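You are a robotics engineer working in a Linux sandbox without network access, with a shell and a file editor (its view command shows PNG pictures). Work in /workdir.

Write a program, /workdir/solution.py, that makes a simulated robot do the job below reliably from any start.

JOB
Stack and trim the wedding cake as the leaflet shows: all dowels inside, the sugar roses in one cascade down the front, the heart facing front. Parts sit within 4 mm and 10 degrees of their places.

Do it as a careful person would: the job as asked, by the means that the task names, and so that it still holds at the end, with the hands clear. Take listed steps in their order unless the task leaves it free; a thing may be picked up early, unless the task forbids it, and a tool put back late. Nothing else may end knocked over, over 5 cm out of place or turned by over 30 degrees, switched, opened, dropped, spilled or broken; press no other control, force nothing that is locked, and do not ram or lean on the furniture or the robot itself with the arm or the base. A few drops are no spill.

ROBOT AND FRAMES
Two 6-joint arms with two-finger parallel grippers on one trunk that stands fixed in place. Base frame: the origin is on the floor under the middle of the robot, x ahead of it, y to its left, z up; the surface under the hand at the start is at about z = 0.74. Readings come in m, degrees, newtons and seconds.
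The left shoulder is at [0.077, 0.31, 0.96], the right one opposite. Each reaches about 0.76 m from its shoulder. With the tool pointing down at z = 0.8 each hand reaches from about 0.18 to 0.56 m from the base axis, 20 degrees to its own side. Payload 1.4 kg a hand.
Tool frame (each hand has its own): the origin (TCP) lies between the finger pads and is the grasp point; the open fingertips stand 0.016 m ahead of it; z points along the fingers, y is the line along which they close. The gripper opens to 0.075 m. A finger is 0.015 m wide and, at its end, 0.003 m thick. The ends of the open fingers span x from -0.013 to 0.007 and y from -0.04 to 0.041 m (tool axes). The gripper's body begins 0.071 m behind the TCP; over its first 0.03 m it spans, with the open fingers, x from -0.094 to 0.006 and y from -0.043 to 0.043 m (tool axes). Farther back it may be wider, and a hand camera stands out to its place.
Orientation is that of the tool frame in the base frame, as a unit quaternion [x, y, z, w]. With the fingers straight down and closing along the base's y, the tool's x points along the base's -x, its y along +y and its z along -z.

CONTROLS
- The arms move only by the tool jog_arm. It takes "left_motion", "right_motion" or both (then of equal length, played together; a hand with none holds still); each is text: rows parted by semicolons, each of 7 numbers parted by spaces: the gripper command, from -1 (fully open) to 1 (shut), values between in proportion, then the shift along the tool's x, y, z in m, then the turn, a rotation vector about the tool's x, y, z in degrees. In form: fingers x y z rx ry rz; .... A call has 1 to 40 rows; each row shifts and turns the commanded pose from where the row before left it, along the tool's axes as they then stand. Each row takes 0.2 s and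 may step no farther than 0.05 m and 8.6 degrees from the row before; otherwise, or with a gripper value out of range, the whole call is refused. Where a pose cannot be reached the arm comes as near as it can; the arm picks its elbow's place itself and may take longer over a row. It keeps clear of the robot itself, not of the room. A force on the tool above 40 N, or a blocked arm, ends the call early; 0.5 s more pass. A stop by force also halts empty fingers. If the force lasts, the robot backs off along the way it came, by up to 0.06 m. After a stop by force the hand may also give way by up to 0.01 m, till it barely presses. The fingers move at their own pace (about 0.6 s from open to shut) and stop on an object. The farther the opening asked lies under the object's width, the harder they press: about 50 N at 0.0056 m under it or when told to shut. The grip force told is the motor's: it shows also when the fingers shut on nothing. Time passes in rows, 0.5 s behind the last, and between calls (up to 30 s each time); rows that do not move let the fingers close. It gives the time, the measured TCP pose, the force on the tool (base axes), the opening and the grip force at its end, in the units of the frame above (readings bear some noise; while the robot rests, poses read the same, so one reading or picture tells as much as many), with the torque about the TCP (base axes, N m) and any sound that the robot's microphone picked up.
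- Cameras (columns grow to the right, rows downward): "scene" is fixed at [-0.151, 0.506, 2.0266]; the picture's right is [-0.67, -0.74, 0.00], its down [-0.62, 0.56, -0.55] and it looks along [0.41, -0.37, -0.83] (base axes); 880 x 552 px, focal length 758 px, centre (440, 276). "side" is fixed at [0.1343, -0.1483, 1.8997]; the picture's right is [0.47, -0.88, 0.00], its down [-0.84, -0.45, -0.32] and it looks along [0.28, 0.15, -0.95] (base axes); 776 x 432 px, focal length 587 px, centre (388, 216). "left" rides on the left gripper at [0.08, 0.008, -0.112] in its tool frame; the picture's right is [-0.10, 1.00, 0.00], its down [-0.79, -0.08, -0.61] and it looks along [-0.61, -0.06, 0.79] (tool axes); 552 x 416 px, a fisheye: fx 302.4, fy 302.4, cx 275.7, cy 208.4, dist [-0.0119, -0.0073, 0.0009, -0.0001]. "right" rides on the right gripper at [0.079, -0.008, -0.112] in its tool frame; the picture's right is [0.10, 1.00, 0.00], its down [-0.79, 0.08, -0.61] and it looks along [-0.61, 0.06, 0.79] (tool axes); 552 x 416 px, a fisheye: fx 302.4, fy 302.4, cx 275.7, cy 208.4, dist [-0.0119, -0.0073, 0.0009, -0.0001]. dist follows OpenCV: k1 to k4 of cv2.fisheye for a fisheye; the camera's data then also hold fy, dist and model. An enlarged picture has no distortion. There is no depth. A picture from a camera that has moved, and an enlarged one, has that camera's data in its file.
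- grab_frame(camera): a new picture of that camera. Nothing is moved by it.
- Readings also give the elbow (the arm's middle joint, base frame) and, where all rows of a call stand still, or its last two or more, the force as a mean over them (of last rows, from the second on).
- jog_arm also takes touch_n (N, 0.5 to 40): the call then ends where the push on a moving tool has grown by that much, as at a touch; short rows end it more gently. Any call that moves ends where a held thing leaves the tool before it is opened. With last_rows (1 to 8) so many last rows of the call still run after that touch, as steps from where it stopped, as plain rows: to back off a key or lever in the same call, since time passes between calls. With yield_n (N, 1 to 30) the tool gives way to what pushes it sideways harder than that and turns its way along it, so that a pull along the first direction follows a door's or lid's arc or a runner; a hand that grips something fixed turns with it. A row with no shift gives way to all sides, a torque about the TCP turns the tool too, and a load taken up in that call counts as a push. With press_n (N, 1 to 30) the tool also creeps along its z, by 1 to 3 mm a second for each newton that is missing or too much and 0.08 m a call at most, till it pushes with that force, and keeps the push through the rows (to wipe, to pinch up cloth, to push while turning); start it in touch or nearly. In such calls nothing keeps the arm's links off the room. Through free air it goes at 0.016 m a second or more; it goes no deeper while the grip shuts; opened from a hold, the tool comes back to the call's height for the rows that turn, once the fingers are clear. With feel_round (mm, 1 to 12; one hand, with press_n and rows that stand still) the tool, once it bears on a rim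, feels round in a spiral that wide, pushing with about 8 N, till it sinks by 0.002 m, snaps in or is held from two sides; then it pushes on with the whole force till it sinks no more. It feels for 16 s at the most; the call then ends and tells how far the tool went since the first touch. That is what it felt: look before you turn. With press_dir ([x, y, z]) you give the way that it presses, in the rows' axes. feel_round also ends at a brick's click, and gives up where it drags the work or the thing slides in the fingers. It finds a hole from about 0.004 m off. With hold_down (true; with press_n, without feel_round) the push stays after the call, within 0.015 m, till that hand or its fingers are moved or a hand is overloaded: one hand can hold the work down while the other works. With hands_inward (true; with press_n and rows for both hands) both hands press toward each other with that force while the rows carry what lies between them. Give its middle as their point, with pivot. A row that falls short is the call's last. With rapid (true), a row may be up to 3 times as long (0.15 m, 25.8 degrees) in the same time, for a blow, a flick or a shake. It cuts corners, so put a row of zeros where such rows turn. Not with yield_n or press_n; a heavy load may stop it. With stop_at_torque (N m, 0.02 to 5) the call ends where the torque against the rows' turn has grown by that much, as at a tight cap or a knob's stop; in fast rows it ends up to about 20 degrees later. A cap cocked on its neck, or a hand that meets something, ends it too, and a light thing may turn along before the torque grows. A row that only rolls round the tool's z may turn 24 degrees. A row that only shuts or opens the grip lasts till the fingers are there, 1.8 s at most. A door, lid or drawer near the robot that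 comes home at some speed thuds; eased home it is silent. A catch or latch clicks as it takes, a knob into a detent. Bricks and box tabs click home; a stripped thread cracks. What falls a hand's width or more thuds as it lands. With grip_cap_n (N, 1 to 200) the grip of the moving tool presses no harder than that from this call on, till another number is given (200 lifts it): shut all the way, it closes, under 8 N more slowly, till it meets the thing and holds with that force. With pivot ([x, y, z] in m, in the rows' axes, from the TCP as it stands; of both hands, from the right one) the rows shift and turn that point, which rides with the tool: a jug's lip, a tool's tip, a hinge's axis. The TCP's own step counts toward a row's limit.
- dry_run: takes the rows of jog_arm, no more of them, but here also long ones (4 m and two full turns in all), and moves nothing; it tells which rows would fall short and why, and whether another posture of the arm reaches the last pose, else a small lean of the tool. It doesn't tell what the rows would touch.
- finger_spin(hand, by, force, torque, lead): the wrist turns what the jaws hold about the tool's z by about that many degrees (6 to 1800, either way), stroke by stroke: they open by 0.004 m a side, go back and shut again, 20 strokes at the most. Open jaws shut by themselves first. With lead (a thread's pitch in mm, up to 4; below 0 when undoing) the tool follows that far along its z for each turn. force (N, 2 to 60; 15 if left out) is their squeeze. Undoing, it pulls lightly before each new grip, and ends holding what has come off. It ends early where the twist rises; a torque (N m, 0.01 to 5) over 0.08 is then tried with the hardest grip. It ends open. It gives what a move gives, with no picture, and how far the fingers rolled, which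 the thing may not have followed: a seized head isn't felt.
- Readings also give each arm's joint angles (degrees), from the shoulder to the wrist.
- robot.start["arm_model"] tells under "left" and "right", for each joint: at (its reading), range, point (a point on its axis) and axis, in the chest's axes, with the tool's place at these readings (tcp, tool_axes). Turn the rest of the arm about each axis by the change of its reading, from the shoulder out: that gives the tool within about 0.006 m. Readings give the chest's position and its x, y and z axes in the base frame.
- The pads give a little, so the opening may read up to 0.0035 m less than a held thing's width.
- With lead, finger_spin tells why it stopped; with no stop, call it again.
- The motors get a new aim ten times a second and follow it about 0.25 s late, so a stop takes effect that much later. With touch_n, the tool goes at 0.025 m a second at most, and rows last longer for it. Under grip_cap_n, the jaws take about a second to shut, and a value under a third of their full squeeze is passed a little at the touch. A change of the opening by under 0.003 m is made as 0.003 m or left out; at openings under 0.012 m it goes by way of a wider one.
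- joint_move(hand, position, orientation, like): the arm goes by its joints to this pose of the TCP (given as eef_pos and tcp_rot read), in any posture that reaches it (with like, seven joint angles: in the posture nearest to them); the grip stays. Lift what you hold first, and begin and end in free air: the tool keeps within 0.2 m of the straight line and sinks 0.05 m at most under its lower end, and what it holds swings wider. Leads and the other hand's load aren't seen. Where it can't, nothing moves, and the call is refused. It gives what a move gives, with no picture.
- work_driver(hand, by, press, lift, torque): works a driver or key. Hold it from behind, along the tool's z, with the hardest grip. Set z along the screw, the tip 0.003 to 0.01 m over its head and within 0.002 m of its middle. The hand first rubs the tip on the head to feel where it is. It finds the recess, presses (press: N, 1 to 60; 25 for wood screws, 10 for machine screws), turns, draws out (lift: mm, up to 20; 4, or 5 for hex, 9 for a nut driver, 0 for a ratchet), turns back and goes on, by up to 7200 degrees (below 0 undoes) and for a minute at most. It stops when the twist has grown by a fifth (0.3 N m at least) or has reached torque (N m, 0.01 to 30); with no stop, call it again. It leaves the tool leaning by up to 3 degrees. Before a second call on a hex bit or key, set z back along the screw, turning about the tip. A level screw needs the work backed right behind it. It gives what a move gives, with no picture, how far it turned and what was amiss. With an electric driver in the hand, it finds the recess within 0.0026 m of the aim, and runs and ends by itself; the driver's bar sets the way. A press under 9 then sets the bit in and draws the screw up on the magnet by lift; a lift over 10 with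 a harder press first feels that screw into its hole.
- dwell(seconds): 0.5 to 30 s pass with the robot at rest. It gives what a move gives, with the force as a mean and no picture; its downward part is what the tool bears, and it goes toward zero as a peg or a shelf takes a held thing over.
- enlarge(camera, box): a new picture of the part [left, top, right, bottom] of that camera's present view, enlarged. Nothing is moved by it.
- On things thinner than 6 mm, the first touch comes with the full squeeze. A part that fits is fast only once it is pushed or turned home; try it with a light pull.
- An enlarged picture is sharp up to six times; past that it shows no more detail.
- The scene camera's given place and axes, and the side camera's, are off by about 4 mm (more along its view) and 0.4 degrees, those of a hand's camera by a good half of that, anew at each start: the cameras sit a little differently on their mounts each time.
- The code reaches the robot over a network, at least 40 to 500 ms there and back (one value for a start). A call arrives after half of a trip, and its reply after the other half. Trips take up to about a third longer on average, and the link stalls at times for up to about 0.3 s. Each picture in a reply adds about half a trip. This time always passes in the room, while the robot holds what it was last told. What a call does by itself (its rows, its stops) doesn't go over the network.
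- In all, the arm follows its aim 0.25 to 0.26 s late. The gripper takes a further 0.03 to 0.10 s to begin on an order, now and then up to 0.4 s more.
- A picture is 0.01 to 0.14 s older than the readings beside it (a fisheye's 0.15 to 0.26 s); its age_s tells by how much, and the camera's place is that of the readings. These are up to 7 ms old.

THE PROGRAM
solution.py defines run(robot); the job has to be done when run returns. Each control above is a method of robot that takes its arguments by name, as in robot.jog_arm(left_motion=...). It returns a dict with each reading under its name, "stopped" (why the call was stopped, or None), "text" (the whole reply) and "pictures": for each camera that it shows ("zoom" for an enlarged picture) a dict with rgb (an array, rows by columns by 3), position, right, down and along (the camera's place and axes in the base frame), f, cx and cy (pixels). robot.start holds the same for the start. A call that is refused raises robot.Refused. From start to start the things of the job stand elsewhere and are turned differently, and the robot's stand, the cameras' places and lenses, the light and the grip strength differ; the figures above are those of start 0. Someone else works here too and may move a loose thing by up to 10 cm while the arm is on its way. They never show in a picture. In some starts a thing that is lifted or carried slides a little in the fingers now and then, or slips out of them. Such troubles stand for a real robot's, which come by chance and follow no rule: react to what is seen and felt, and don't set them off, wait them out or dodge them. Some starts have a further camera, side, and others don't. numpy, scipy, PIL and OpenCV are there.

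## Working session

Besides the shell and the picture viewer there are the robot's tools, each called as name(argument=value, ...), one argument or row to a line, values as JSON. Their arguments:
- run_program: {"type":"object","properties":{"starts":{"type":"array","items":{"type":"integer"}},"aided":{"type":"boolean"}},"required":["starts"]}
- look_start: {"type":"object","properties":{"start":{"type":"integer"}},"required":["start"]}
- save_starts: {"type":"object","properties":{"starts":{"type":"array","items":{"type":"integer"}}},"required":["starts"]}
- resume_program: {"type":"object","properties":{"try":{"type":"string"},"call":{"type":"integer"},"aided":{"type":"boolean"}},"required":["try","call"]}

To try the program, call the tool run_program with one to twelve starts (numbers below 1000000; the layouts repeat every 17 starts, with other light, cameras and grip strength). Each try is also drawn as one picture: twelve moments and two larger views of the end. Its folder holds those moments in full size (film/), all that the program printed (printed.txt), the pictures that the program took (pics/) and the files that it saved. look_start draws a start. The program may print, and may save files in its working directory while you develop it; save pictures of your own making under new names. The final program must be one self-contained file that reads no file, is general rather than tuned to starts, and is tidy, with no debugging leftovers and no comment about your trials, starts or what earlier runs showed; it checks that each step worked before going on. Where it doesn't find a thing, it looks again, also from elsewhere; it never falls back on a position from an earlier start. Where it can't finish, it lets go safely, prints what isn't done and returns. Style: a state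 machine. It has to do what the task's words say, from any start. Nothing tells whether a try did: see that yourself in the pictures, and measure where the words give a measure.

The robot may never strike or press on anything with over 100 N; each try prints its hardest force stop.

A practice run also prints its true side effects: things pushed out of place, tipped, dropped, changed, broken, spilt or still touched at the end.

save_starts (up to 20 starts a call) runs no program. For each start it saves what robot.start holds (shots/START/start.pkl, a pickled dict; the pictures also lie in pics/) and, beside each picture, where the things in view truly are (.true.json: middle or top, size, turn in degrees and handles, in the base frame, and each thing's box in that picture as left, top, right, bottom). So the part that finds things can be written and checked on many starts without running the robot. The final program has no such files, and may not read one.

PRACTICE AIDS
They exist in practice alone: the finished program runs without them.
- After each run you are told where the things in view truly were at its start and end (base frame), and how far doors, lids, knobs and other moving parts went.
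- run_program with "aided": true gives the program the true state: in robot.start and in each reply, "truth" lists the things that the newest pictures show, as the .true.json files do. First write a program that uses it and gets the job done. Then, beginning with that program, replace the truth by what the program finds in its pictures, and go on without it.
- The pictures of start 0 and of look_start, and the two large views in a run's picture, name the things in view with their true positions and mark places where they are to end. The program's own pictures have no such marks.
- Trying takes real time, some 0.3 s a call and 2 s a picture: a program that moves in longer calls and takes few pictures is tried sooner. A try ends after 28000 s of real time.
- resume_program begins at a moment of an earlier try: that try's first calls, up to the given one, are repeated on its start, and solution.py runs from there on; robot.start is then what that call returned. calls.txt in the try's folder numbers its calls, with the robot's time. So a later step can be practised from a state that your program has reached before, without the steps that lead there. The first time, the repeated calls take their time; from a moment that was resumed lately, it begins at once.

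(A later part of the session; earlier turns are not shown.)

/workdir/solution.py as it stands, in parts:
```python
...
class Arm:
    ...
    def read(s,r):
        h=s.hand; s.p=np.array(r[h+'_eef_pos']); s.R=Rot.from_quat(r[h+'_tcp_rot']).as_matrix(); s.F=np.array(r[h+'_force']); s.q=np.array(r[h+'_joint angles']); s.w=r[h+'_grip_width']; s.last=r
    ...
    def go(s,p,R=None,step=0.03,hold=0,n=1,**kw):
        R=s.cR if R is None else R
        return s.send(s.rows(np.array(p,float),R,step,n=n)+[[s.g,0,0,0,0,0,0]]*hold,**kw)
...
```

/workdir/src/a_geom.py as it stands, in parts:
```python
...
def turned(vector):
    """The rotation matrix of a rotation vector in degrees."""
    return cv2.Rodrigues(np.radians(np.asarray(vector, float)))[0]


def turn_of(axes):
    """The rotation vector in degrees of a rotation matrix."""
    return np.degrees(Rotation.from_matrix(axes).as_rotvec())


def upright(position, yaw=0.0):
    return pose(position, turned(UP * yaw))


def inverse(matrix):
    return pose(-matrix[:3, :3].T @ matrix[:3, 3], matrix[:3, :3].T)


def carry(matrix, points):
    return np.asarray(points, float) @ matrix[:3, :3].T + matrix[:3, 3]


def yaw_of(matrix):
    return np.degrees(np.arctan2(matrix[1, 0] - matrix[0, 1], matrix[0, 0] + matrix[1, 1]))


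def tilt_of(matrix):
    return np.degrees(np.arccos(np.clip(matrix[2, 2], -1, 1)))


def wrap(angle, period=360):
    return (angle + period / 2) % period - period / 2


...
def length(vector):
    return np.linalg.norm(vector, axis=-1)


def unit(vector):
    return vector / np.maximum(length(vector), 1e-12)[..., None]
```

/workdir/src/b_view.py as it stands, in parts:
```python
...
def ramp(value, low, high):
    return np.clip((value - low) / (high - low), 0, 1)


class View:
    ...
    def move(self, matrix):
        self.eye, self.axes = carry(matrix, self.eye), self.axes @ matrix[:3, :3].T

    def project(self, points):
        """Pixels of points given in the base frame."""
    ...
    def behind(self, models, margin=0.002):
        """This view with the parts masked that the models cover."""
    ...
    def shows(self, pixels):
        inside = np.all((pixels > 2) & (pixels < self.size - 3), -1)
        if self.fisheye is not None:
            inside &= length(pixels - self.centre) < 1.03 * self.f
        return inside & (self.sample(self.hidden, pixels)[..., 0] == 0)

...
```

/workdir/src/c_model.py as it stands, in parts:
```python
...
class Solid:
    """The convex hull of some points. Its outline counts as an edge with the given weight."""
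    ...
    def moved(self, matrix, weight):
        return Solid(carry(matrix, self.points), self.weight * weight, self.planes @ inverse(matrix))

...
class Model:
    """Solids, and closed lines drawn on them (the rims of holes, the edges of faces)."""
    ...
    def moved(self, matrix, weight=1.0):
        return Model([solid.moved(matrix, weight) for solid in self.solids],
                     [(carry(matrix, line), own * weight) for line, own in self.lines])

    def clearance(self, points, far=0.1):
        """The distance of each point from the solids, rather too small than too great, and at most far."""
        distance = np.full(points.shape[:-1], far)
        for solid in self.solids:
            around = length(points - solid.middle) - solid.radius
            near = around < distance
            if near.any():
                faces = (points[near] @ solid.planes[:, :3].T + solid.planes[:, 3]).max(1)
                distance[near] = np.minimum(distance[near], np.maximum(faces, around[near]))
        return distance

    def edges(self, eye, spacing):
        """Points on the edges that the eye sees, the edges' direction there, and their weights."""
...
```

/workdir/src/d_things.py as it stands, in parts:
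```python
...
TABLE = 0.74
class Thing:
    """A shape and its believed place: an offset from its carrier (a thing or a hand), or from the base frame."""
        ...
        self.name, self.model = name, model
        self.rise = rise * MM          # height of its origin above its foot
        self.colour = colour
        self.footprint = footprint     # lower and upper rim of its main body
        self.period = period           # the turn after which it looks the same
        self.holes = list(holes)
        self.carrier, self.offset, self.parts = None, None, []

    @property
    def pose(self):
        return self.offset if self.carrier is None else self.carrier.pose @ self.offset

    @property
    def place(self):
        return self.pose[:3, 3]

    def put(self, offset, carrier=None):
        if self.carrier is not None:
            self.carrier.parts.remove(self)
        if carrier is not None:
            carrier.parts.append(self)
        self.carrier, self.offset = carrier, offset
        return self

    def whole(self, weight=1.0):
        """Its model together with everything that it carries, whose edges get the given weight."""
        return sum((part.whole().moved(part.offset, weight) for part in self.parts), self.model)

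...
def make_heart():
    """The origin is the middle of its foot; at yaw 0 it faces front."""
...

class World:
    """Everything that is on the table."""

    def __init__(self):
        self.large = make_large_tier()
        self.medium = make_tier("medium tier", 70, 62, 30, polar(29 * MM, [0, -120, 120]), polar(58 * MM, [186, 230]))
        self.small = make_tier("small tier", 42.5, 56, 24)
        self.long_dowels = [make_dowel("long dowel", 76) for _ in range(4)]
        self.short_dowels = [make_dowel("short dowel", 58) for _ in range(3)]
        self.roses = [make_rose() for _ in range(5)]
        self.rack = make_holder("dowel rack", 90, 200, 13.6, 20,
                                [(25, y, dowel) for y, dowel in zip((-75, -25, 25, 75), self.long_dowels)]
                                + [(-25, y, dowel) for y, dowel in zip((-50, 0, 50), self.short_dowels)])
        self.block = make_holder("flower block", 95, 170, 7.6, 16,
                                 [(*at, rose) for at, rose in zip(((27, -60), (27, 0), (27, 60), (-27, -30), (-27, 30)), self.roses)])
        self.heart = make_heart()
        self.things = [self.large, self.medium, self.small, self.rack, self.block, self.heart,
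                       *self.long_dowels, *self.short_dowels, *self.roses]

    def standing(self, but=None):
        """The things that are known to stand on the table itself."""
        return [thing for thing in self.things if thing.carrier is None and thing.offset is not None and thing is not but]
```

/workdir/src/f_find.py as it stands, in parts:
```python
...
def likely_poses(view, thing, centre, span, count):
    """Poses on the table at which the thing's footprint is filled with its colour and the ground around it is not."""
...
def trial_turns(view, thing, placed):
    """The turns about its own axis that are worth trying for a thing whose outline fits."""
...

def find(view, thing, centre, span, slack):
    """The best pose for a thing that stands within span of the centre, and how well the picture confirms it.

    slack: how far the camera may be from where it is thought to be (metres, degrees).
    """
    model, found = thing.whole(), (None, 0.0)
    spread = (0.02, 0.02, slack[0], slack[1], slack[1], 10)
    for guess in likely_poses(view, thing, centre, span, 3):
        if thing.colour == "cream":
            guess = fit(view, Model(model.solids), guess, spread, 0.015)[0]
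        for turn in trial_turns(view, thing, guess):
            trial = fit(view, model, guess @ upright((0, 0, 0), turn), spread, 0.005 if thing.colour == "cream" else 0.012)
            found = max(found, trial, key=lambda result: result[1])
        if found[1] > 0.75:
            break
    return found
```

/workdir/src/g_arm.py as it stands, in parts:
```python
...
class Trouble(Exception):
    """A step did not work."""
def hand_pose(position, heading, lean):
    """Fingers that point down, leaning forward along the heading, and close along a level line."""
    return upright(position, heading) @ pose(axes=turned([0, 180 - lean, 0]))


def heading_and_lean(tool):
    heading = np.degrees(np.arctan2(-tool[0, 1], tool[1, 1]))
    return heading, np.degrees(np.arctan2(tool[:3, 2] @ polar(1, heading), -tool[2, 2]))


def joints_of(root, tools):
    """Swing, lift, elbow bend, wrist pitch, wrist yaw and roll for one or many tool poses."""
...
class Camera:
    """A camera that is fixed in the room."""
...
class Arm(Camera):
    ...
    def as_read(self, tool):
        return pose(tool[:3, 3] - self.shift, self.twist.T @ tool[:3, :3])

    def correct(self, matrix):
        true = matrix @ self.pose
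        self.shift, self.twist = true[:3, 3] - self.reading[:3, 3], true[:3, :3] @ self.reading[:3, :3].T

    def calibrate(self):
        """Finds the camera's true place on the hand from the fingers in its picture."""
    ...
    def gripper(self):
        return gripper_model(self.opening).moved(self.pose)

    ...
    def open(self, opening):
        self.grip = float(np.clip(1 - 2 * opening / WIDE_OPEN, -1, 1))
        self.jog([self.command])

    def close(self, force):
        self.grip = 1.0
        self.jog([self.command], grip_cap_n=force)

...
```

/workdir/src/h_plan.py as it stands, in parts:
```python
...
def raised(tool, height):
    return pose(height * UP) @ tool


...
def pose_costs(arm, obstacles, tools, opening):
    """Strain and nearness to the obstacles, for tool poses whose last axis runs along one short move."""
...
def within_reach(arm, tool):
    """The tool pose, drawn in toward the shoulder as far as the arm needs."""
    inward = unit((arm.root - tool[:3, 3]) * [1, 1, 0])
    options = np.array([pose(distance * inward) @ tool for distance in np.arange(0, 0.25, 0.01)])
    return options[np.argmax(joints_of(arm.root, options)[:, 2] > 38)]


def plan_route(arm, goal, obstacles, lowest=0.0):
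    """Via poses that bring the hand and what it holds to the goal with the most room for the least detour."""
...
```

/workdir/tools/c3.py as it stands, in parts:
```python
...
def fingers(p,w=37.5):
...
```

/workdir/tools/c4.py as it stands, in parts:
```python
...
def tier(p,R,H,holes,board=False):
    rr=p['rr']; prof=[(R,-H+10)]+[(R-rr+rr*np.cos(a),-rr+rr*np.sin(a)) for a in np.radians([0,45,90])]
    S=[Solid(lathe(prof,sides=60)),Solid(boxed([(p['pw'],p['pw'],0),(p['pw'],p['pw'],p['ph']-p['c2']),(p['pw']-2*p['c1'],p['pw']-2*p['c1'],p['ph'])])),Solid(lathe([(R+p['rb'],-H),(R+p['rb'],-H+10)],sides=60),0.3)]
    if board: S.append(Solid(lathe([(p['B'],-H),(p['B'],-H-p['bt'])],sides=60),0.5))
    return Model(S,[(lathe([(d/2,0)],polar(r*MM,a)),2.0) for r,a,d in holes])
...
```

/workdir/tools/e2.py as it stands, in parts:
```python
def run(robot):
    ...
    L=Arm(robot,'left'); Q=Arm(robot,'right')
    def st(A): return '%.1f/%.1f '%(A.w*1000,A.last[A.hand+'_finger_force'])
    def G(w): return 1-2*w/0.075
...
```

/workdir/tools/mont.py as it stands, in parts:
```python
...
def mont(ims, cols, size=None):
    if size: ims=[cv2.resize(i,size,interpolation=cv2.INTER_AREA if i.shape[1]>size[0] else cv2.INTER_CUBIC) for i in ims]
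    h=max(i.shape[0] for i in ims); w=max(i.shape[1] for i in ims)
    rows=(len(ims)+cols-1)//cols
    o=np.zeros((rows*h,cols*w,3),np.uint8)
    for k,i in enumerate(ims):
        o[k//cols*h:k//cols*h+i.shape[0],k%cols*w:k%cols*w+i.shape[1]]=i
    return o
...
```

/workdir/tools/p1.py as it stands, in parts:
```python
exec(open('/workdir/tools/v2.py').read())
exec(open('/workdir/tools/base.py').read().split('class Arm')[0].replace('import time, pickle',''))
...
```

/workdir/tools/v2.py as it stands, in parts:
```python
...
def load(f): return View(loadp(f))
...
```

```bash
cd /workdir; python - <<'E'
s=open('src/d_things.py').read()
s=s.replace('''class World:''','''def make_leaflet():
    """The origin is the middle of its lower front edge."""
    sheet = MM * np.array([(x + thick, y, z) for x, z in ((0, 0), (152, 261)) for y in (-212.5, 212.5) for thick in (0, 2)])
    return Thing("leaflet", Model([Solid(sheet), Solid(np.vstack([sheet * [1, 0.97, 0.97] + [0.003, 0, 0], sheet * [1.2, 0.97, 0]]), 0)]))


class World:''')
s=s.replace('''        self.heart = make_heart()
        self.things = [self.large, self.medium,''','''        self.heart, self.leaflet = make_heart(), make_leaflet()
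        self.things = [self.large, self.leaflet, self.medium,''')
s=s.replace('''    def whole(self, weight=1.0):''','''    @property
    def base(self):
        """The thing on the table that carries it."""
        return self.carrier.base if isinstance(self.carrier, Thing) else self

    def whole(self, weight=1.0):''')
s=s.replace('''thing is not but]
''','''thing is not but]

    def obstacles(self, but=None):
        def shape(thing):
            parts = (shape(part) for part in thing.parts if part is not but)
            return sum(parts, thing.model.moved(thing.pose))
        return sum((shape(thing) for thing in self.standing(but)), Model())
''')
open('src/d_things.py','w').write(s)
s=open('src/f_find.py').read()
s=s[:s.index('def find(')]+'''def best_pose(view, thing, guess, slack):
    """The pose near a guess that the picture confirms best, and how well.

    slack: how far the camera may be from where it is thought to be (metres, degrees).
    """
    model, spread = thing.whole(), (0.02, 0.02, slack[0], slack[1], slack[1], 10)
    if thing.colour == "cream":
        guess = fit(view, Model(model.solids), guess, spread, 0.015)[0]
    reach = 0.005 if thing.colour == "cream" else 0.012
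    trials = [fit(view, model, guess @ upright((0, 0, 0), turn), spread, reach) for turn in trial_turns(view, thing, guess)]
    return max(trials, key=lambda trial: trial[1])


def find_leaflet(view, leaflet, cake):
    """The leaflet stands behind the cake and faces the robot."""
    trials = [fit(view, leaflet.model, upright([cake[0] + back, cake[1] + aside, TABLE], yaw), (0.03, 0.03, 0.003, 0.3, 0.3, 10), 0.03)
              for back in (0.18, 0.22, 0.26) for aside in (-0.12, -0.06, 0, 0.06, 0.12) for yaw in (-8, 8)]
    return max(trials, key=lambda trial: trial[1])


'''
open('src/f_find.py','w').write(s)
E
cat > src/i_see.py <<'E'
# ----------------------------------------------------------------------------------------------
# Keeping track of the things
# ----------------------------------------------------------------------------------------------
class Watch:
    """Updates the world, and the arms' corrections, from pictures."""

    def __init__(self, world, fixed, arms):
        self.world, self.fixed, self.arms = world, fixed, arms

    def screened(self, camera, view, thing):
        """The view without the parts in which the hand, its load or a nearer thing may hide the thing."""
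        distance = np.inf if thing.offset is None else length((thing.base.place - view.eye)[:2])
        models = [other.placed() for other in self.world.standing(thing.base)
                  if length((other.place - view.eye)[:2]) < distance and other is not self.world.leaflet]
        if camera in self.arms:
            models += [camera.gripper(), *(part.placed() for part in camera.parts)]
        return view.behind(models)

    def search(self, camera, view, thing, centre, span):
        """The thing's pose as this camera sees it, or None."""
        for guess in likely_poses(self.screened(camera, view, thing), thing, centre, span, 3):
            bulk = thing.whole().bulk()
            small = bulk * view.f / length(guess[:3, 3] - view.eye) < 70
            closer = camera.look(carry(guess, thing.model.solids[0].middle), 1.5 * bulk) if small else view
            placed, quality = best_pose(self.screened(camera, closer, thing), thing, guess, camera.slack)
            if quality > 0.68 and tilt_of(placed) < 3 * camera.slack[1] + 1:
                return placed
        return None

    def accept(self, camera, thing, placed):
        """Things stand upright on the table: any tilt or wrong height in what a hand's camera sees is the arm's."""
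        eye = carry(camera.pose, camera.lens.eye)
        axis = np.cross(placed[:3, 2], UP)
        level = pose(eye) @ pose(axes=turned(unit(axis) * tilt_of(placed))) @ pose(-eye)
        level = raised(level, TABLE + thing.rise - (level @ placed)[2, 3])
        seen = level @ placed
        if camera in self.arms:
            camera.correct(level)
        if thing.offset is not None:
            turn = yaw_of(seen) - yaw_of(thing.pose)
            seen = seen @ upright((0, 0, 0), wrap(turn, thing.period) - turn)
            usual = length(seen[:3, 3] - thing.place) < 0.035 and abs(wrap(turn)) < 8
            if thing is self.world.large and camera in self.arms and usual:
                camera.correct(thing.pose @ inverse(seen))
                return
        thing.put(upright(seen[:3, 3], yaw_of(seen)))

    def survey(self, things):
        """Looks for the things with every camera. Returns those that none of them finds."""
        missing = list(things)
        for thing in missing:
            thing.put(None)
        for camera in [*self.fixed, *self.arms]:
            view = camera.look() if missing else None
            for thing in list(missing):
                placed = self.search(camera, view, thing, (0.5, 0.0), 0.68)
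                if placed is not None:
                    before = camera.pose
                    self.accept(camera, thing, placed)
                    view.move(camera.pose @ inverse(before))
                    missing.remove(thing)
        return missing

    def place_leaflet(self):
        """Where no camera shows the leaflet, it counts as standing close behind the cake."""
        cake = self.world.large.place
        placed, quality = max((find_leaflet(camera.look(), self.world.leaflet, cake) for camera in self.fixed), key=lambda trial: trial[1])
        self.world.leaflet.put(placed if quality > 0.75 else upright([cake[0] + 0.18, cake[1], TABLE]))

    def locate(self, arm, thing):
        """Looks for a standing thing from where the hand is. Returns whether it was found."""
        view = arm.look()
        placed, quality = fit(self.screened(arm, view, thing), thing.whole(), thing.pose, (0.012,) * 3 + (3,) * 3, 0.012)
        if quality < 0.75:
            placed = self.search(arm, view, thing, thing.place, 0.16)
        if placed is not None:
            self.accept(arm, thing, placed)
        return placed is not None

    def register(self, arm, thing, at=None, radius=None):
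        """Corrects the arm's pose by a thing that it has located before. Returns the view, or None if the thing isn't there."""
        view = arm.look(at, radius)
        spread = (0.004,) * 3 + (1.0,) * 3 if at is None else (0.002,) * 3 + (0.3,) * 3
        placed, quality = fit(self.screened(arm, view, thing), thing.whole(), thing.pose, spread, 0.005)
        if quality < 0.5:
            return None
        correction = thing.pose @ inverse(placed)
        arm.correct(correction)
        view.move(correction)
        return view

    @staticmethod
    def see_held(arm, view, part, reach=0.003):
        """Updates how the part sits in the fingers. Returns how well the picture confirms that."""
        view = view.behind([arm.gripper()], 0.0005)
        view.move(inverse(arm.pose))
        spread = np.array([0.0015, 0.0005, 0.0015, 1, 3, 1]) * reach / 0.003
        change, quality = fit(view, part.model.moved(part.offset), np.eye(4), spread, reach)
        if quality > 0.5:
            part.put(change @ part.offset, arm)
        return quality


E
python - <<'E'
s=open('/workdir/src/c_model.py').read()
s=s.replace('''    def clearance(self''','''    def bulk(self):
        """The radius of a ball around its first solid that holds it all."""
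        return max(length(solid.points - self.solids[0].middle).max() for solid in self.solids)

    def clearance(self''')
open('/workdir/src/c_model.py','w').write(s)
E
cat > tools/dev.py <<'E'
# ---- development logging (not part of the final program)
import os, pickle, time as _time
np.set_printoptions(precision=1, suppress=True, linewidth=220)
_LOG=open('log.txt','w'); _ST={'t':0,'n':0,'pic':0,'robot':None}; _MOVES=[]
def note(*a): print('[%3d %5.0f]'%(_ST['n'],_ST['t']),*a,file=_LOG,flush=True)
class _Robot:
    def __init__(s,r): s._r=r; s.start=r.start; s.Refused=r.Refused
    def __getattr__(s,k):
        f=getattr(s._r,k)
        def g(**kw):
            o=f(**kw); _ST['n']+=1; _ST['t']=o.get('time',_ST['t'])
            if o.get('stopped'): note('STOP',o['stopped'][:110])
            for w in ('thud','click','crack'):
                if w in o.get('text',''): note('SOUND',[l for l in o['text'].split('\n') if w in l])
            if 'truth' in o: _ST['truth']=o['truth']
            if k in('jog_arm','dwell'): _ST['last']=o
            return o
        return g
_fit=fit; _FITS={}
def fit(view,model,guess,spread,reach):
    T,q=_fit(view,model,guess,spread,reach)
    eye=carry(inverse(T),view.eye); X=model.edges(eye,5*length(eye)/view.f)[0]
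    if len(X):
        u=view.project(carry(T,X)); _FITS.setdefault(_ST['n'],[]).append((q,u[view.shows(u)].astype(np.float16)))
    _ST['fit']=(q,(T[:3,3]-guess[:3,3])*1000,turn_of(T[:3,:3]@guess[:3,:3].T)); return T,q
def _wrap(cls,name,fmt,static=False):
    f=getattr(cls,name)
    def g(*a,**k):
        r=f(*a,**k); m=fmt(r,*a,**k)
        if m is not None: note(name,*m)
        return r
    setattr(cls,name,staticmethod(g) if static else g)
_F=lambda:('q %.2f'%_ST['fit'][0],_ST['fit'][1],_ST['fit'][2])
_wrap(Watch,'locate',lambda r,s,a,t:(a.name,t.name,r,*_F(),'at',t.place*1000,'%.1f'%yaw_of(t.pose),'corr',a.shift*1000,turn_of(a.twist)))
_wrap(Watch,'search',lambda r,s,c,v,t,*a:(c.name,t.name,None if r is None else (r[:3,3]*1000,round(yaw_of(r))),'q %.2f'%_ST.get('fit',[0])[0]))
_wrap(Watch,'register',lambda r,s,a,t,at=None,*k:(a.name,t.name,'wide' if at is None else 'zoom','FAIL' if r is None else '',*_F()))
_wrap(Watch,'see_held',lambda r,a,v,p,*k,**kw:(p.name,*_F()),True)
_wrap(Arm,'close',lambda r,a,f:(a.name,'w %.1f'%(a.opening*1000),_ST['last'][a.name+'_finger_force']))
_go=Arm.go
def _g(a,*goals,**k):
    q0=joints_of(a.root,a.reading); r=_go(a,*goals,**k); e=inverse(goals[-1])@a.pose
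    _MOVES.append((a.name,_ST['n'],q0,joints_of(a.root,a.as_read(goals[-1])),joints_of(a.root,a.command),joints_of(a.root,a.reading),[p.name for p in a.parts],k.get('free',True),r))
    note('  go',a.name,len(goals),goals[-1][:3,3]*1000,np.array(heading_and_lean(goals[-1])),'err',(a.pose[:3,3]-goals[-1][:3,3])*1000,'%.1f'%length(turn_of(e[:3,:3])),'w %.1f'%(a.opening*1000),*(['F',np.array(_ST['last'][a.name+'_force'])] if not k.get('free',True) else [])); return r
Arm.go=_g
_run=run
def run(robot):
    t0=_time.process_time()
    try: _run(_Robot(robot))
    finally:
        note('cpu %.0f'%(_time.process_time()-t0)); pickle.dump(_FITS,open('fits.pkl','wb')); pickle.dump(_MOVES,open('moves.pkl','wb'))
E
cat > tools/ov.py <<'E'
"""ov.py run out cols size n1 n2 ... : pictures with the fitted edges drawn"""
import sys,pickle,glob,cv2,numpy as np
sys.path.insert(0,'/workdir/tools'); from mont import mont
run=glob.glob('/workdir/runs/'+sys.argv[1])[0]; F=pickle.load(open(run+'/fits.pkl','rb')); ims=[]; S=int(sys.argv[3])
ns=[]
for a in sys.argv[4:]:
    if '-' in a: ns+=range(int(a.split('-')[0]),int(a.split('-')[1])+1)
    else: ns.append(int(a))
for n in ns:
    for f in glob.glob(run+'/pics/%03d_*.png'%n):
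        im=cv2.imread(f); k=S/im.shape[1]; im=cv2.resize(im,None,fx=k,fy=k,interpolation=cv2.INTER_AREA if k<1 else cv2.INTER_CUBIC); L=F.get(n,[])
        if len(L)>3: L=[max(L,key=lambda x:x[0])]
        for (q,u),c in zip(L,[(0,0,255),(0,200,0),(255,0,255)]):
            for p in u.astype(float): cv2.circle(im,tuple(np.round(((p+.5)*k-.5)*16).astype(int)),11,c,-1,cv2.LINE_AA,4)
        cv2.putText(im,'%d '%n+' '.join('%.2f'%q for q,_ in L),(4,14),0,0.5,(0,255,255),1); ims.append(im)
cv2.imwrite('/workdir/my/m1.png',mont(ims,int(sys.argv[2])))
E
cat > src/j_work.py <<'E'
# ----------------------------------------------------------------------------------------------
# The work
# ----------------------------------------------------------------------------------------------
class Job:
    def __init__(self, robot):
        self.world = World()
        self.arms = [Arm(robot, "left"), Arm(robot, "right")]
        fixed = [Camera(robot, name) for name in ("scene", "side") if name in robot.start["pictures"]]
        self.watch = Watch(self.world, fixed, self.arms)

    def travel(self, arm, goal, pace=0.035, lowest=0.0):
        arm.go(*plan_route(arm, goal, self.world.obstacles(), lowest), pace=pace)

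    def rest(self, arm, lowest=0.0):
        side = np.sign(arm.root[1])
        self.travel(arm, hand_pose([0.27, 0.44 * side, 1.04], -25 * side, 15), lowest=lowest)

    def survey(self):
        world = self.world
        for arm in self.arms:
            arm.calibrate()
        missing = self.watch.survey([world.large, world.medium, world.small, world.rack, world.block, world.heart])
        for arm in self.arms:
            self.rest(arm, 1.02)
        missing = self.watch.survey(missing)
        self.watch.place_leaflet()
        note('missing', [m.name for m in missing], world.leaflet.place * 1000)

    def plan(self, part, goal, grasp_at, opening, leans, best_lean, sunk):
        headings = np.arange(-180, 180, 10)
        grasps = np.array([[hand_pose(grasp_at, heading, lean) for heading in headings] for lean in leans])
        obstacles = self.world.obstacles(part)
        options = []
        for arm in self.arms:
            pick = pose_costs(arm, obstacles, np.stack([raised(part.pose @ grasps, h) for h in (0, 0.035)], -3), opening)
            tools = np.stack([raised(goal @ grasps, h) for h in (-sunk, 0, 0.015)], -3)
            place = pose_costs(arm, obstacles, tools, opening - 0.012)
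            eyes = tools[:, :, 1, :3, :3] @ arm.lens.eye + tools[:, :, 1, :3, 3]
            sight = goal[:3, 3] + unit(eyes - goal[:3, 3])[..., None, :] * np.arange(0.018, 0.09, 0.005)[:, None]
            place = place + 3 * ramp(obstacles.clearance(sight).min(-1), 0.007, 0)
            total = pick.min(1) + place.min(1) + ((leans - best_lean) / 15) ** 2
            k = total.argmin()
            options.append((total[k], arm, grasps[k, pick[k].argmin()], headings[place[k].argmin()] - headings[pick[k].argmin()]))
        cost, arm, grasp, spin = min(options, key=lambda option: option[0])
        note('plan', part.name, arm.name, cost, np.array(heading_and_lean(part.pose @ grasp)), np.array(heading_and_lean(goal @ upright((0, 0, 0), spin) @ grasp)))
        return arm, grasp, spin

    def fetch(self, arm, part, grasp, opening, force):
        holder = part.base
        self.travel(arm, within_reach(arm, raised(part.pose @ grasp, 0.06)))
        if not self.watch.locate(arm, holder):
            raise Trouble("lost")
        arm.open(opening)
        arm.go(raised(part.pose @ grasp, 0.03))
        self.watch.register(arm, holder)
        for _ in range(5):
            arm.go(part.pose @ grasp, pace=0.012)
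            self.watch.register(arm, holder)
            miss = (inverse(part.pose @ grasp) @ arm.pose)[:3, 3]
            note('grasp miss', miss * 1000)
            if np.all(abs(miss) < [0.002, 0.001, 0.002]):
                break
        arm.close(force)
        offset = inverse(arm.pose) @ part.pose
        offset[1, 3] -= (offset @ grasp)[1, 3]
        part.put(offset, arm)
        arm.go(raised(arm.pose, 0.035), pace=0.01, free=False)
        self.watch.see_held(arm, arm.look(carry(part.pose, part.size / 2 * UP), part.size * 0.6), part, 0.005)

    def insert(self, arm, part, tier, hole, spin, depth):
        def tool(height):
            return tier.pose @ upright(hole + height * UP, spin) @ inverse(part.offset)

        def look():
            view = self.watch.register(arm, tier, carry(part.pose, part.size * 0.3 * UP), part.size * 0.7)
            self.watch.see_held(arm, view, part)
            seat = inverse(tier.pose) @ part.pose
            note('tip', (seat[:3, 3] - hole) * 1000, 'tilt %.1f' % tilt_of(seat))
            return seat[:3, 3] - hole

        self.travel(arm, within_reach(arm, tool(0.04)))
        if not self.watch.locate(arm, tier.base):
            raise Trouble("lost")
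        arm.go(tool(0.015), pace=0.015)
        self.watch.register(arm, tier.base)
        for attempt in range(4):
            miss = look()
            for _ in range(8):
                arm.go(tool(0.003), pace=0.006)
                miss = look()
                if length(miss[:2]) < 0.0007 and miss[2] < 0.005:
                    break
            arm.go(tool(-0.006), pace=0.003, free=False)
            view = self.watch.register(arm, tier, carry(part.pose, part.size * 0.3 * UP), part.size * 0.7)
            seat = inverse(tier.pose) @ part.pose
            note('down', (seat[:3, 3] - hole) * 1000)
            if seat[2, 3] < -0.0025:
                break
            arm.go(tool(0.004), pace=0.006, free=False)
        else:
            raise Trouble("no way in")
        arm.go(tool(-depth), pace=0.005, free=False)
        self.watch.register(arm, tier, carry(tier.pose, hole), 0.05)
        note('deep', ((inverse(tier.pose) @ part.pose)[:3, 3] - hole) * 1000)
        arm.open(arm.opening + 0.008)
        part.put(upright(hole - (part.size + 0.001) * UP, spin), tier)
        arm.go(within_reach(arm, raised(arm.pose, 0.04)), pace=0.015)
        self.watch.register(arm, tier, carry(tier.pose, hole), 0.05)


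def run(robot):
    job = Job(robot)
    job.survey()
    world = job.world
    for dowel, hole in zip(world.long_dowels, world.large.dowel_holes):
        arm, grasp, spin = job.plan(dowel, world.large.pose @ pose(hole), [0, 0, dowel.size - 0.008], 0.032, np.arange(20, 56, 5), 35, 0.03)
        spin += yaw_of(np.eye(4))
        job.fetch(arm, dowel, grasp, 0.032, 25)
        job.insert(arm, dowel, world.large, hole, spin, 0.03)
E
cat > build.sh <<'E'
#!/bin/bash
# build.sh [final] : assemble solution.py
cd /workdir
if [ "$1" = final ]; then cat src/*.py > solution.py; else cat src/*.py $1 tools/dev.py > solution.py; fi
python -c "compile(open('/workdir/solution.py').read(),'s','exec')"
E
chmod +x build.sh; ./build.sh
```

```text
(no output)
```

run_program(
  starts=[0,1],
)

```text
start 0: the program ran to its end; ended at 204 s after 163 calls; force stops 0; side effects: none; picture: runs/017_start0/film.png
truly, at the start (base frame, m): long dowel middle [0.578, 0.251, 0.786], turned -82.0 degrees; long dowel middle [0.585, 0.202, 0.786], turned -82.0 degrees; long dowel middle [0.592, 0.152, 0.786], turned -82.0 degrees; long dowel middle [0.599, 0.103, 0.786], turned -82.0 degrees; medium cake tier middle [0.388, 0.21, 0.786], turned 90.0 degrees; short dowel middle [0.532, 0.219, 0.777], turned -82.0 degrees; short dowel middle [0.539, 0.17, 0.777], turned -82.0 degrees; short dowel middle [0.546, 0.12, 0.777], turned -82.0 degrees; small cake tier middle [0.375, -0.352, 0.78], turned -147.0 degrees; blue sugar rose middle [0.599, -0.29, 0.775], turned -96.0 degrees; pink sugar rose middle [0.592, -0.349, 0.775], turned -96.0 degrees; blue sugar rose middle [0.586, -0.409, 0.775], turned -96.0 degrees; pink sugar rose middle [0.542, -0.314, 0.775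], turned -96.0 degrees; blue sugar rose middle [0.535, -0.373, 0.775], turned -96.0 degrees; heart topper middle [0.457, -0.537, 0.78], turned 138.0 degrees; sugar flower block middle [0.565, -0.346, 0.754], turned -96.0 degrees
truly, at the end (base frame, m): long dowel middle [0.418, -0.067, 0.812], turned -136.0 degrees; long dowel middle [0.418, -0.133, 0.812], turned -139.0 degrees; long dowel middle [0.482, -0.067, 0.812], turned -110.0 degrees; long dowel middle [0.483, -0.132, 0.812], turned -136.0 degrees; medium cake tier middle [0.388, 0.21, 0.786], turned 90.0 degrees; short dowel middle [0.532, 0.219, 0.777], turned -82.0 degrees; short dowel middle [0.538, 0.17, 0.777], turned -82.0 degrees; short dowel middle [0.545, 0.12, 0.777], turned -82.0 degrees; small cake tier middle [0.375, -0.352, 0.78], turned -147.0 degrees; blue sugar rose middle [0.599, -0.29, 0.775], turned -96.0 degrees; pink sugar rose middle [0.592, -0.349, 0.775], turned -96.0 degrees; blue sugar rose middle [0.586, -0.409, 0.775], turned -96.0 degrees; pink sugar rose middle [0.542, -0.314, 0.775], turned -96.0 degrees; blue sugar rose middle [0.535, -0.373, 0.775], turned -96.0 degrees; heart topper middle [0.457, -0.537, 0.78], turned 138.0 degrees; large cake tier middle [0.45, -0.1, 0.81], turned -90.0 degrees

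start 1: the program ran to its end; ended at 168 s after 137 calls; force stops 0; side effects: none; picture: runs/017_start1/film.png
truly, at the start (base frame, m): long dowel middle [0.52, 0.478, 0.786], turned -85.0 degrees; long dowel middle [0.524, 0.428, 0.786], turned -85.0 degrees; long dowel middle [0.528, 0.378, 0.786], turned -85.0 degrees; long dowel middle [0.532, 0.328, 0.786], turned -85.0 degrees; medium cake tier middle [0.319, 0.457, 0.786], turned -129.0 degrees; short dowel middle [0.472, 0.449, 0.777], turned -85.0 degrees; short dowel middle [0.476, 0.399, 0.777], turned -85.0 degrees; short dowel middle [0.481, 0.349, 0.777], turned -85.0 degrees; small cake tier middle [0.381, -0.116, 0.78], turned -17.0 degrees; blue sugar rose middle [0.54, -0.088, 0.775], turned -92.0 degrees; pink sugar rose middle [0.538, -0.148, 0.775], turned -92.0 degrees; blue sugar rose middle [0.535, -0.208, 0.775], turned -92.0 degrees; pink sugar rose middle [0.485, -0.116, 0.775], turned -92.0 degrees; blue sugar rose middle [0.482, -0.176, 0.775], turned -92.0 degrees; heart topper middle [0.539, -0.322, 0.78], turned 102.0 degrees; sugar flower block middle [0.511, -0.147, 0.754], turned -92.0 degrees
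truly, at the end (base frame, m): long dowel middle [0.368, 0.132, 0.812], turned -135.0 degrees; long dowel middle [0.368, 0.068, 0.812], turned -136.0 degrees; long dowel middle [0.432, 0.132, 0.812], turned -102.0 degrees; long dowel middle [0.433, 0.067, 0.812], turned -131.0 degrees; medium cake tier middle [0.319, 0.457, 0.786], turned -129.0 degrees; short dowel middle [0.472, 0.449, 0.777], turned -85.0 degrees; short dowel middle [0.476, 0.399, 0.777], turned -85.0 degrees; short dowel middle [0.48, 0.349, 0.777], turned -85.0 degrees; small cake tier middle [0.381, -0.116, 0.78], turned -17.0 degrees; blue sugar rose middle [0.54, -0.088, 0.775], turned -92.0 degrees; pink sugar rose middle [0.538, -0.148, 0.775], turned -92.0 degrees; blue sugar rose middle [0.535, -0.208, 0.775], turned -92.0 degrees; pink sugar rose middle [0.485, -0.116, 0.775], turned -92.0 degrees; blue sugar rose middle [0.482, -0.176, 0.775], turned -92.0 degrees; heart topper middle [0.539, -0.322, 0.78], turned 102.0 degrees; large cake tier middle [0.4, 0.1, 0.81], turned -90.0 degrees
```

```bash
cd /workdir; ls; wc -l src/*.py tools/*.py; cat build.sh; cat src/a_geom.py src/b_view.py src/c_model.py
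```

```text
build.sh
my
pics
runs
shots
solution.py
src
src_old
start0
tools
    68 src/a_geom.py
    78 src/b_view.py
   104 src/c_model.py
   143 src/d_things.py
    53 src/e_fit.py
    65 src/f_find.py
   210 src/g_arm.py
    67 src/h_plan.py
   103 src/i_see.py
   119 src/j_work.py
    22 tools/a1.py
    15 tools/a2.py
    11 tools/a3.py
    69 tools/base.py
    25 tools/c1.py
    12 tools/c2.py
    20 tools/c3.py
    21 tools/c4.py
    24 tools/c5.py
    22 tools/c6.py
    50 tools/dev.py
    28 tools/e1.py
    37 tools/e2.py
    37 tools/e3.py
    12 tools/e4.py
    17 tools/e5.py
    37 tools/g0.py
    15 tools/lay.py
    17 tools/mont.py
    16 tools/ov.py
     4 tools/p1.py
    11 tools/plot.py
    25 tools/s1.py
    27 tools/s2.py
    16 tools/t1.py
     6 tools/t2.py
    21 tools/t3.py
     6 tools/t4.py
    16 tools/t5.py
    27 tools/t6.py
    78 tools/v1.py
    53 tools/v2.py
    10 tools/zm.py
  1817 total
#!/bin/bash
# build.sh [final] : assemble solution.py
cd /workdir
if [ "$1" = final ]; then cat src/*.py > solution.py; else cat src/*.py $1 tools/dev.py > solution.py; fi
python -c "compile(open('/workdir/solution.py').read(),'s','exec')"
import copy

import cv2
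import numpy as np
from scipy.spatial import ConvexHull
from scipy.spatial.transform import Rotation

# ----------------------------------------------------------------------------------------------
# Geometry (metres and degrees; a pose is a 4 x 4 matrix)
# ----------------------------------------------------------------------------------------------
MM = 0.001
UP = np.array([0.0, 0.0, 1.0])


def pose(position=(0, 0, 0), axes=None):
    matrix = np.eye(4)
    matrix[:3, 3] = position
    if axes is not None:
        matrix[:3, :3] = axes
    return matrix


def turned(vector):
    """The rotation matrix of a rotation vector in degrees."""
    return cv2.Rodrigues(np.radians(np.asarray(vector, float)))[0]


def turn_of(axes):
    """The rotation vector in degrees of a rotation matrix."""
    return np.degrees(Rotation.from_matrix(axes).as_rotvec())


def upright(position, yaw=0.0):
    return pose(position, turned(UP * yaw))


def inverse(matrix):
    return pose(-matrix[:3, :3].T @ matrix[:3, 3], matrix[:3, :3].T)


def carry(matrix, points):
    return np.asarray(points, float) @ matrix[:3, :3].T + matrix[:3, 3]


def yaw_of(matrix):
    return np.degrees(np.arctan2(matrix[1, 0] - matrix[0, 1], matrix[0, 0] + matrix[1, 1]))


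def tilt_of(matrix):
    return np.degrees(np.arccos(np.clip(matrix[2, 2], -1, 1)))


def wrap(angle, period=360):
    return (angle + period / 2) % period - period / 2


def polar(radius, angle, z=0.0):
    angle = np.radians(angle)
    return np.stack(np.broadcast_arrays(radius * np.cos(angle), radius * np.sin(angle), z), -1)


def length(vector):
    return np.linalg.norm(vector, axis=-1)


def unit(vector):
    return vector / np.maximum(length(vector), 1e-12)[..., None]

# ----------------------------------------------------------------------------------------------
# Pictures
# ----------------------------------------------------------------------------------------------
def ramp(value, low, high):
    return np.clip((value - low) / (high - low), 0, 1)


class View:
    """A picture together with the camera that took it."""

    def __init__(self, picture):
        self.colours = cv2.GaussianBlur(np.asarray(picture["rgb"], np.float32), (0, 0), 0.8)
        self.size = np.array(self.colours.shape[1::-1])
        self.eye = np.array(picture["position"], float)
        u, _, v = np.linalg.svd(np.array([picture["right"], picture["down"], picture["along"]], float))
        self.axes = u @ v
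        self.f = picture["f"]
        self.centre = np.array([picture["cx"], picture["cy"]]) - 0.5
        self.fisheye = picture["dist"] if picture.get("model") == "fisheye" else None
        self.hidden = np.zeros(self.colours.shape[:2], np.uint8)

    def move(self, matrix):
        self.eye, self.axes = carry(matrix, self.eye), self.axes @ matrix[:3, :3].T

    def project(self, points):
        """Pixels of points given in the base frame."""
        local = (points - self.eye) @ self.axes.T
        if self.fisheye is None:
            return self.centre + self.f * local[..., :2] / np.maximum(local[..., 2:], 1e-3)
        aside = np.maximum(length(local[..., :2]), 1e-9)
        angle = np.arctan2(aside, local[..., 2])
        bent = angle * np.polyval([*self.fisheye[::-1], 1], np.minimum(angle, 1.4) ** 2)
        return self.centre + self.f * local[..., :2] * (bent / aside)[..., None]

    def behind(self, models, margin=0.002):
        """This view with the parts masked that the models cover."""
        masked = copy.copy(self)
        masked.hidden = self.hidden.copy()
        for solid in (solid for model in models for solid in model.solids):
            depth = (solid.middle - self.eye) @ self.axes[2]
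            if depth > 0.02:
                rim = along_loop(solid.outline(self.eye), 0.004)[0]
                corners = [np.clip(self.project(rim), -8000, 8000).round().astype(np.int32)]
                cv2.fillPoly(masked.hidden, corners, 1)
                cv2.polylines(masked.hidden, corners, True, 1, int(2 * margin * self.f / depth) + 1)
        return masked

    def shows(self, pixels):
        inside = np.all((pixels > 2) & (pixels < self.size - 3), -1)
        if self.fisheye is not None:
            inside &= length(pixels - self.centre) < 1.03 * self.f
        return inside & (self.sample(self.hidden, pixels)[..., 0] == 0)

    @staticmethod
    def sample(image, pixels):
        grid = pixels.astype(np.float32).reshape(pixels.shape[0], -1, 2)
        values = cv2.remap(image, grid, None, cv2.INTER_LINEAR, borderMode=cv2.BORDER_REPLICATE)
        return values.reshape(*pixels.shape[:-1], -1)

    def tones(self, pixels):
        """Brightness, redness and yellowness at the pixels, on a log scale."""
        red, green, blue = np.moveaxis(np.log(self.sample(self.colours, pixels) + 20), -1, 0)
        return (red + green + blue) / 3, red - green, (red + green) / 2 - blue

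    def likeness(self, colour, points):
        """How well the picture has the named colour at the points, from 0 to 1."""
        bright, red, yellow = self.tones(self.project(points))
        if colour == "cream":
            return ramp(bright, 4.55, 4.8) * ramp(yellow, 0.0, 0.12) * ramp(red + yellow / 2, 0.46, 0.34)
        if colour == "wood":
            return ramp(red + yellow, 0.08, 0.35) * ramp(bright, 5.45, 5.2)
        if colour == "gold":
            return ramp(yellow, 0.0, 0.2) * ramp(bright, 5.45, 5.2)
        if colour == "pink":
            return ramp(red + yellow, 0.0, 0.3)
        return ramp(red + yellow, 0.0, -0.15)


# ----------------------------------------------------------------------------------------------
# Shapes: convex solids, and lines drawn on them
# ----------------------------------------------------------------------------------------------
class Solid:
    """The convex hull of some points. Its outline counts as an edge with the given weight."""

    def __init__(self, points, weight=1.0, planes=None):
        self.points, self.weight = np.asarray(points, float).reshape(-1, 3), weight
        self.planes = np.unique(ConvexHull(self.points).equations.round(6), axis=0) if planes is None else planes
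        self.middle = (self.points.min(0) + self.points.max(0)) / 2
        self.radius = length(self.points - self.middle).max()

    def moved(self, matrix, weight):
        return Solid(carry(matrix, self.points), self.weight * weight, self.planes @ inverse(matrix))

    def entry(self, eye, rays):
        """How far along each unit ray the solid begins; infinite where the ray misses it."""
        distance = np.full(len(rays), np.inf)
        offset = self.middle - eye
        near = offset @ offset - (rays @ offset) ** 2 < self.radius ** 2
        if near.any():
            rate = rays[near] @ self.planes[:, :3].T
            rate[rate == 0] = 1e-12
            cross = -(self.planes[:, :3] @ eye + self.planes[:, 3]) / rate
            enters = np.where(rate < 0, cross, -np.inf).max(1)
            leaves = np.where(rate > 0, cross, np.inf).min(1)
            distance[near] = np.where((enters < leaves) & (enters > 0), enters, np.inf)
        return distance

    def outline(self, eye):
        """The corners of the silhouette as it is seen from the eye."""
        along = unit(self.middle - eye)
        across = unit(np.cross(along, [0.31, 0.53, 0.79]))
        local = (self.points - eye) @ np.array([across, np.cross(along, across), along]).T
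        flat = 1000 * local[:, :2] / np.maximum(local[:, 2:], 1e-4)
        return self.points[cv2.convexHull(flat.astype(np.float32), returnPoints=False)[:, 0]]


def lathe(profile, at=(0, 0, 0), sides=24):
    """The points of a round body; the profile lists (radius, height) in millimetres."""
    angles = np.arange(sides) * 360 / sides
    grown = MM / np.cos(np.pi / sides) ** 0.7
    return np.concatenate([polar(radius * grown, angles, z * MM) for radius, z in profile]) + at


def boxed(profile):
    """The points of a body with corners; the profile lists (depth, width, height) in millimetres."""
    return MM * np.array([[sx * depth / 2, sy * width / 2, z] for depth, width, z in profile
                          for sx, sy in ((-1, -1), (-1, 1), (1, 1), (1, -1))])


def along_loop(corners, spacing, least=12):
    """Evenly spaced points on a closed line, and the line's direction at them."""
    closed = np.vstack([corners, corners[:1]])
    way = np.concatenate([[0], np.cumsum(length(np.diff(closed, axis=0)))])
    count = max(least, int(way[-1] / spacing))
    steps = (np.arange(count) + 0.5) * way[-1] / count
    piece = np.searchsorted(way, steps) - 1
    direction = unit(closed[piece + 1] - closed[piece])
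    return closed[piece] + direction * (steps - way[piece])[:, None], direction


class Model:
    """Solids, and closed lines drawn on them (the rims of holes, the edges of faces)."""

    def __init__(self, solids=(), lines=()):
        self.solids, self.lines = list(solids), list(lines)

    def __add__(self, other):
        return Model(self.solids + other.solids, self.lines + other.lines)

    def moved(self, matrix, weight=1.0):
        return Model([solid.moved(matrix, weight) for solid in self.solids],
                     [(carry(matrix, line), own * weight) for line, own in self.lines])

    def bulk(self):
        """The radius of a ball around its first solid that holds it all."""
        return max(length(solid.points - self.solids[0].middle).max() for solid in self.solids)

    def clearance(self, points, far=0.1):
        """The distance of each point from the solids, rather too small than too great, and at most far."""
        distance = np.full(points.shape[:-1], far)
        for solid in self.solids:
            around = length(points - solid.middle) - solid.radius
            near = around < distance
            if near.any():
                faces = (points[near] @ solid.planes[:, :3].T + solid.planes[:, 3]).max(1)
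                distance[near] = np.minimum(distance[near], np.maximum(faces, around[near]))
        return distance

    def edges(self, eye, spacing):
        """Points on the edges that the eye sees, the edges' direction there, and their weights."""
        loops = [(solid.outline(eye), solid.weight, index) for index, solid in enumerate(self.solids) if solid.weight]
        loops += [(line, weight, -1) for line, weight in self.lines if weight]
        pieces = [along_loop(line, spacing) for line, _, _ in loops]
        points, directions = (np.concatenate(column) for column in zip(*pieces))
        weights, owners = np.repeat([loop[1:] for loop in loops], [len(piece[0]) for piece in pieces], axis=0).T
        rays, distance = unit(points - eye), length(points - eye)
        seen = np.ones(len(points), bool)
        for index, solid in enumerate(self.solids):
            seen &= (owners == index) | (solid.entry(eye, rays) > distance - 0.0006)
        return points[seen], directions[seen], weights[seen]
```

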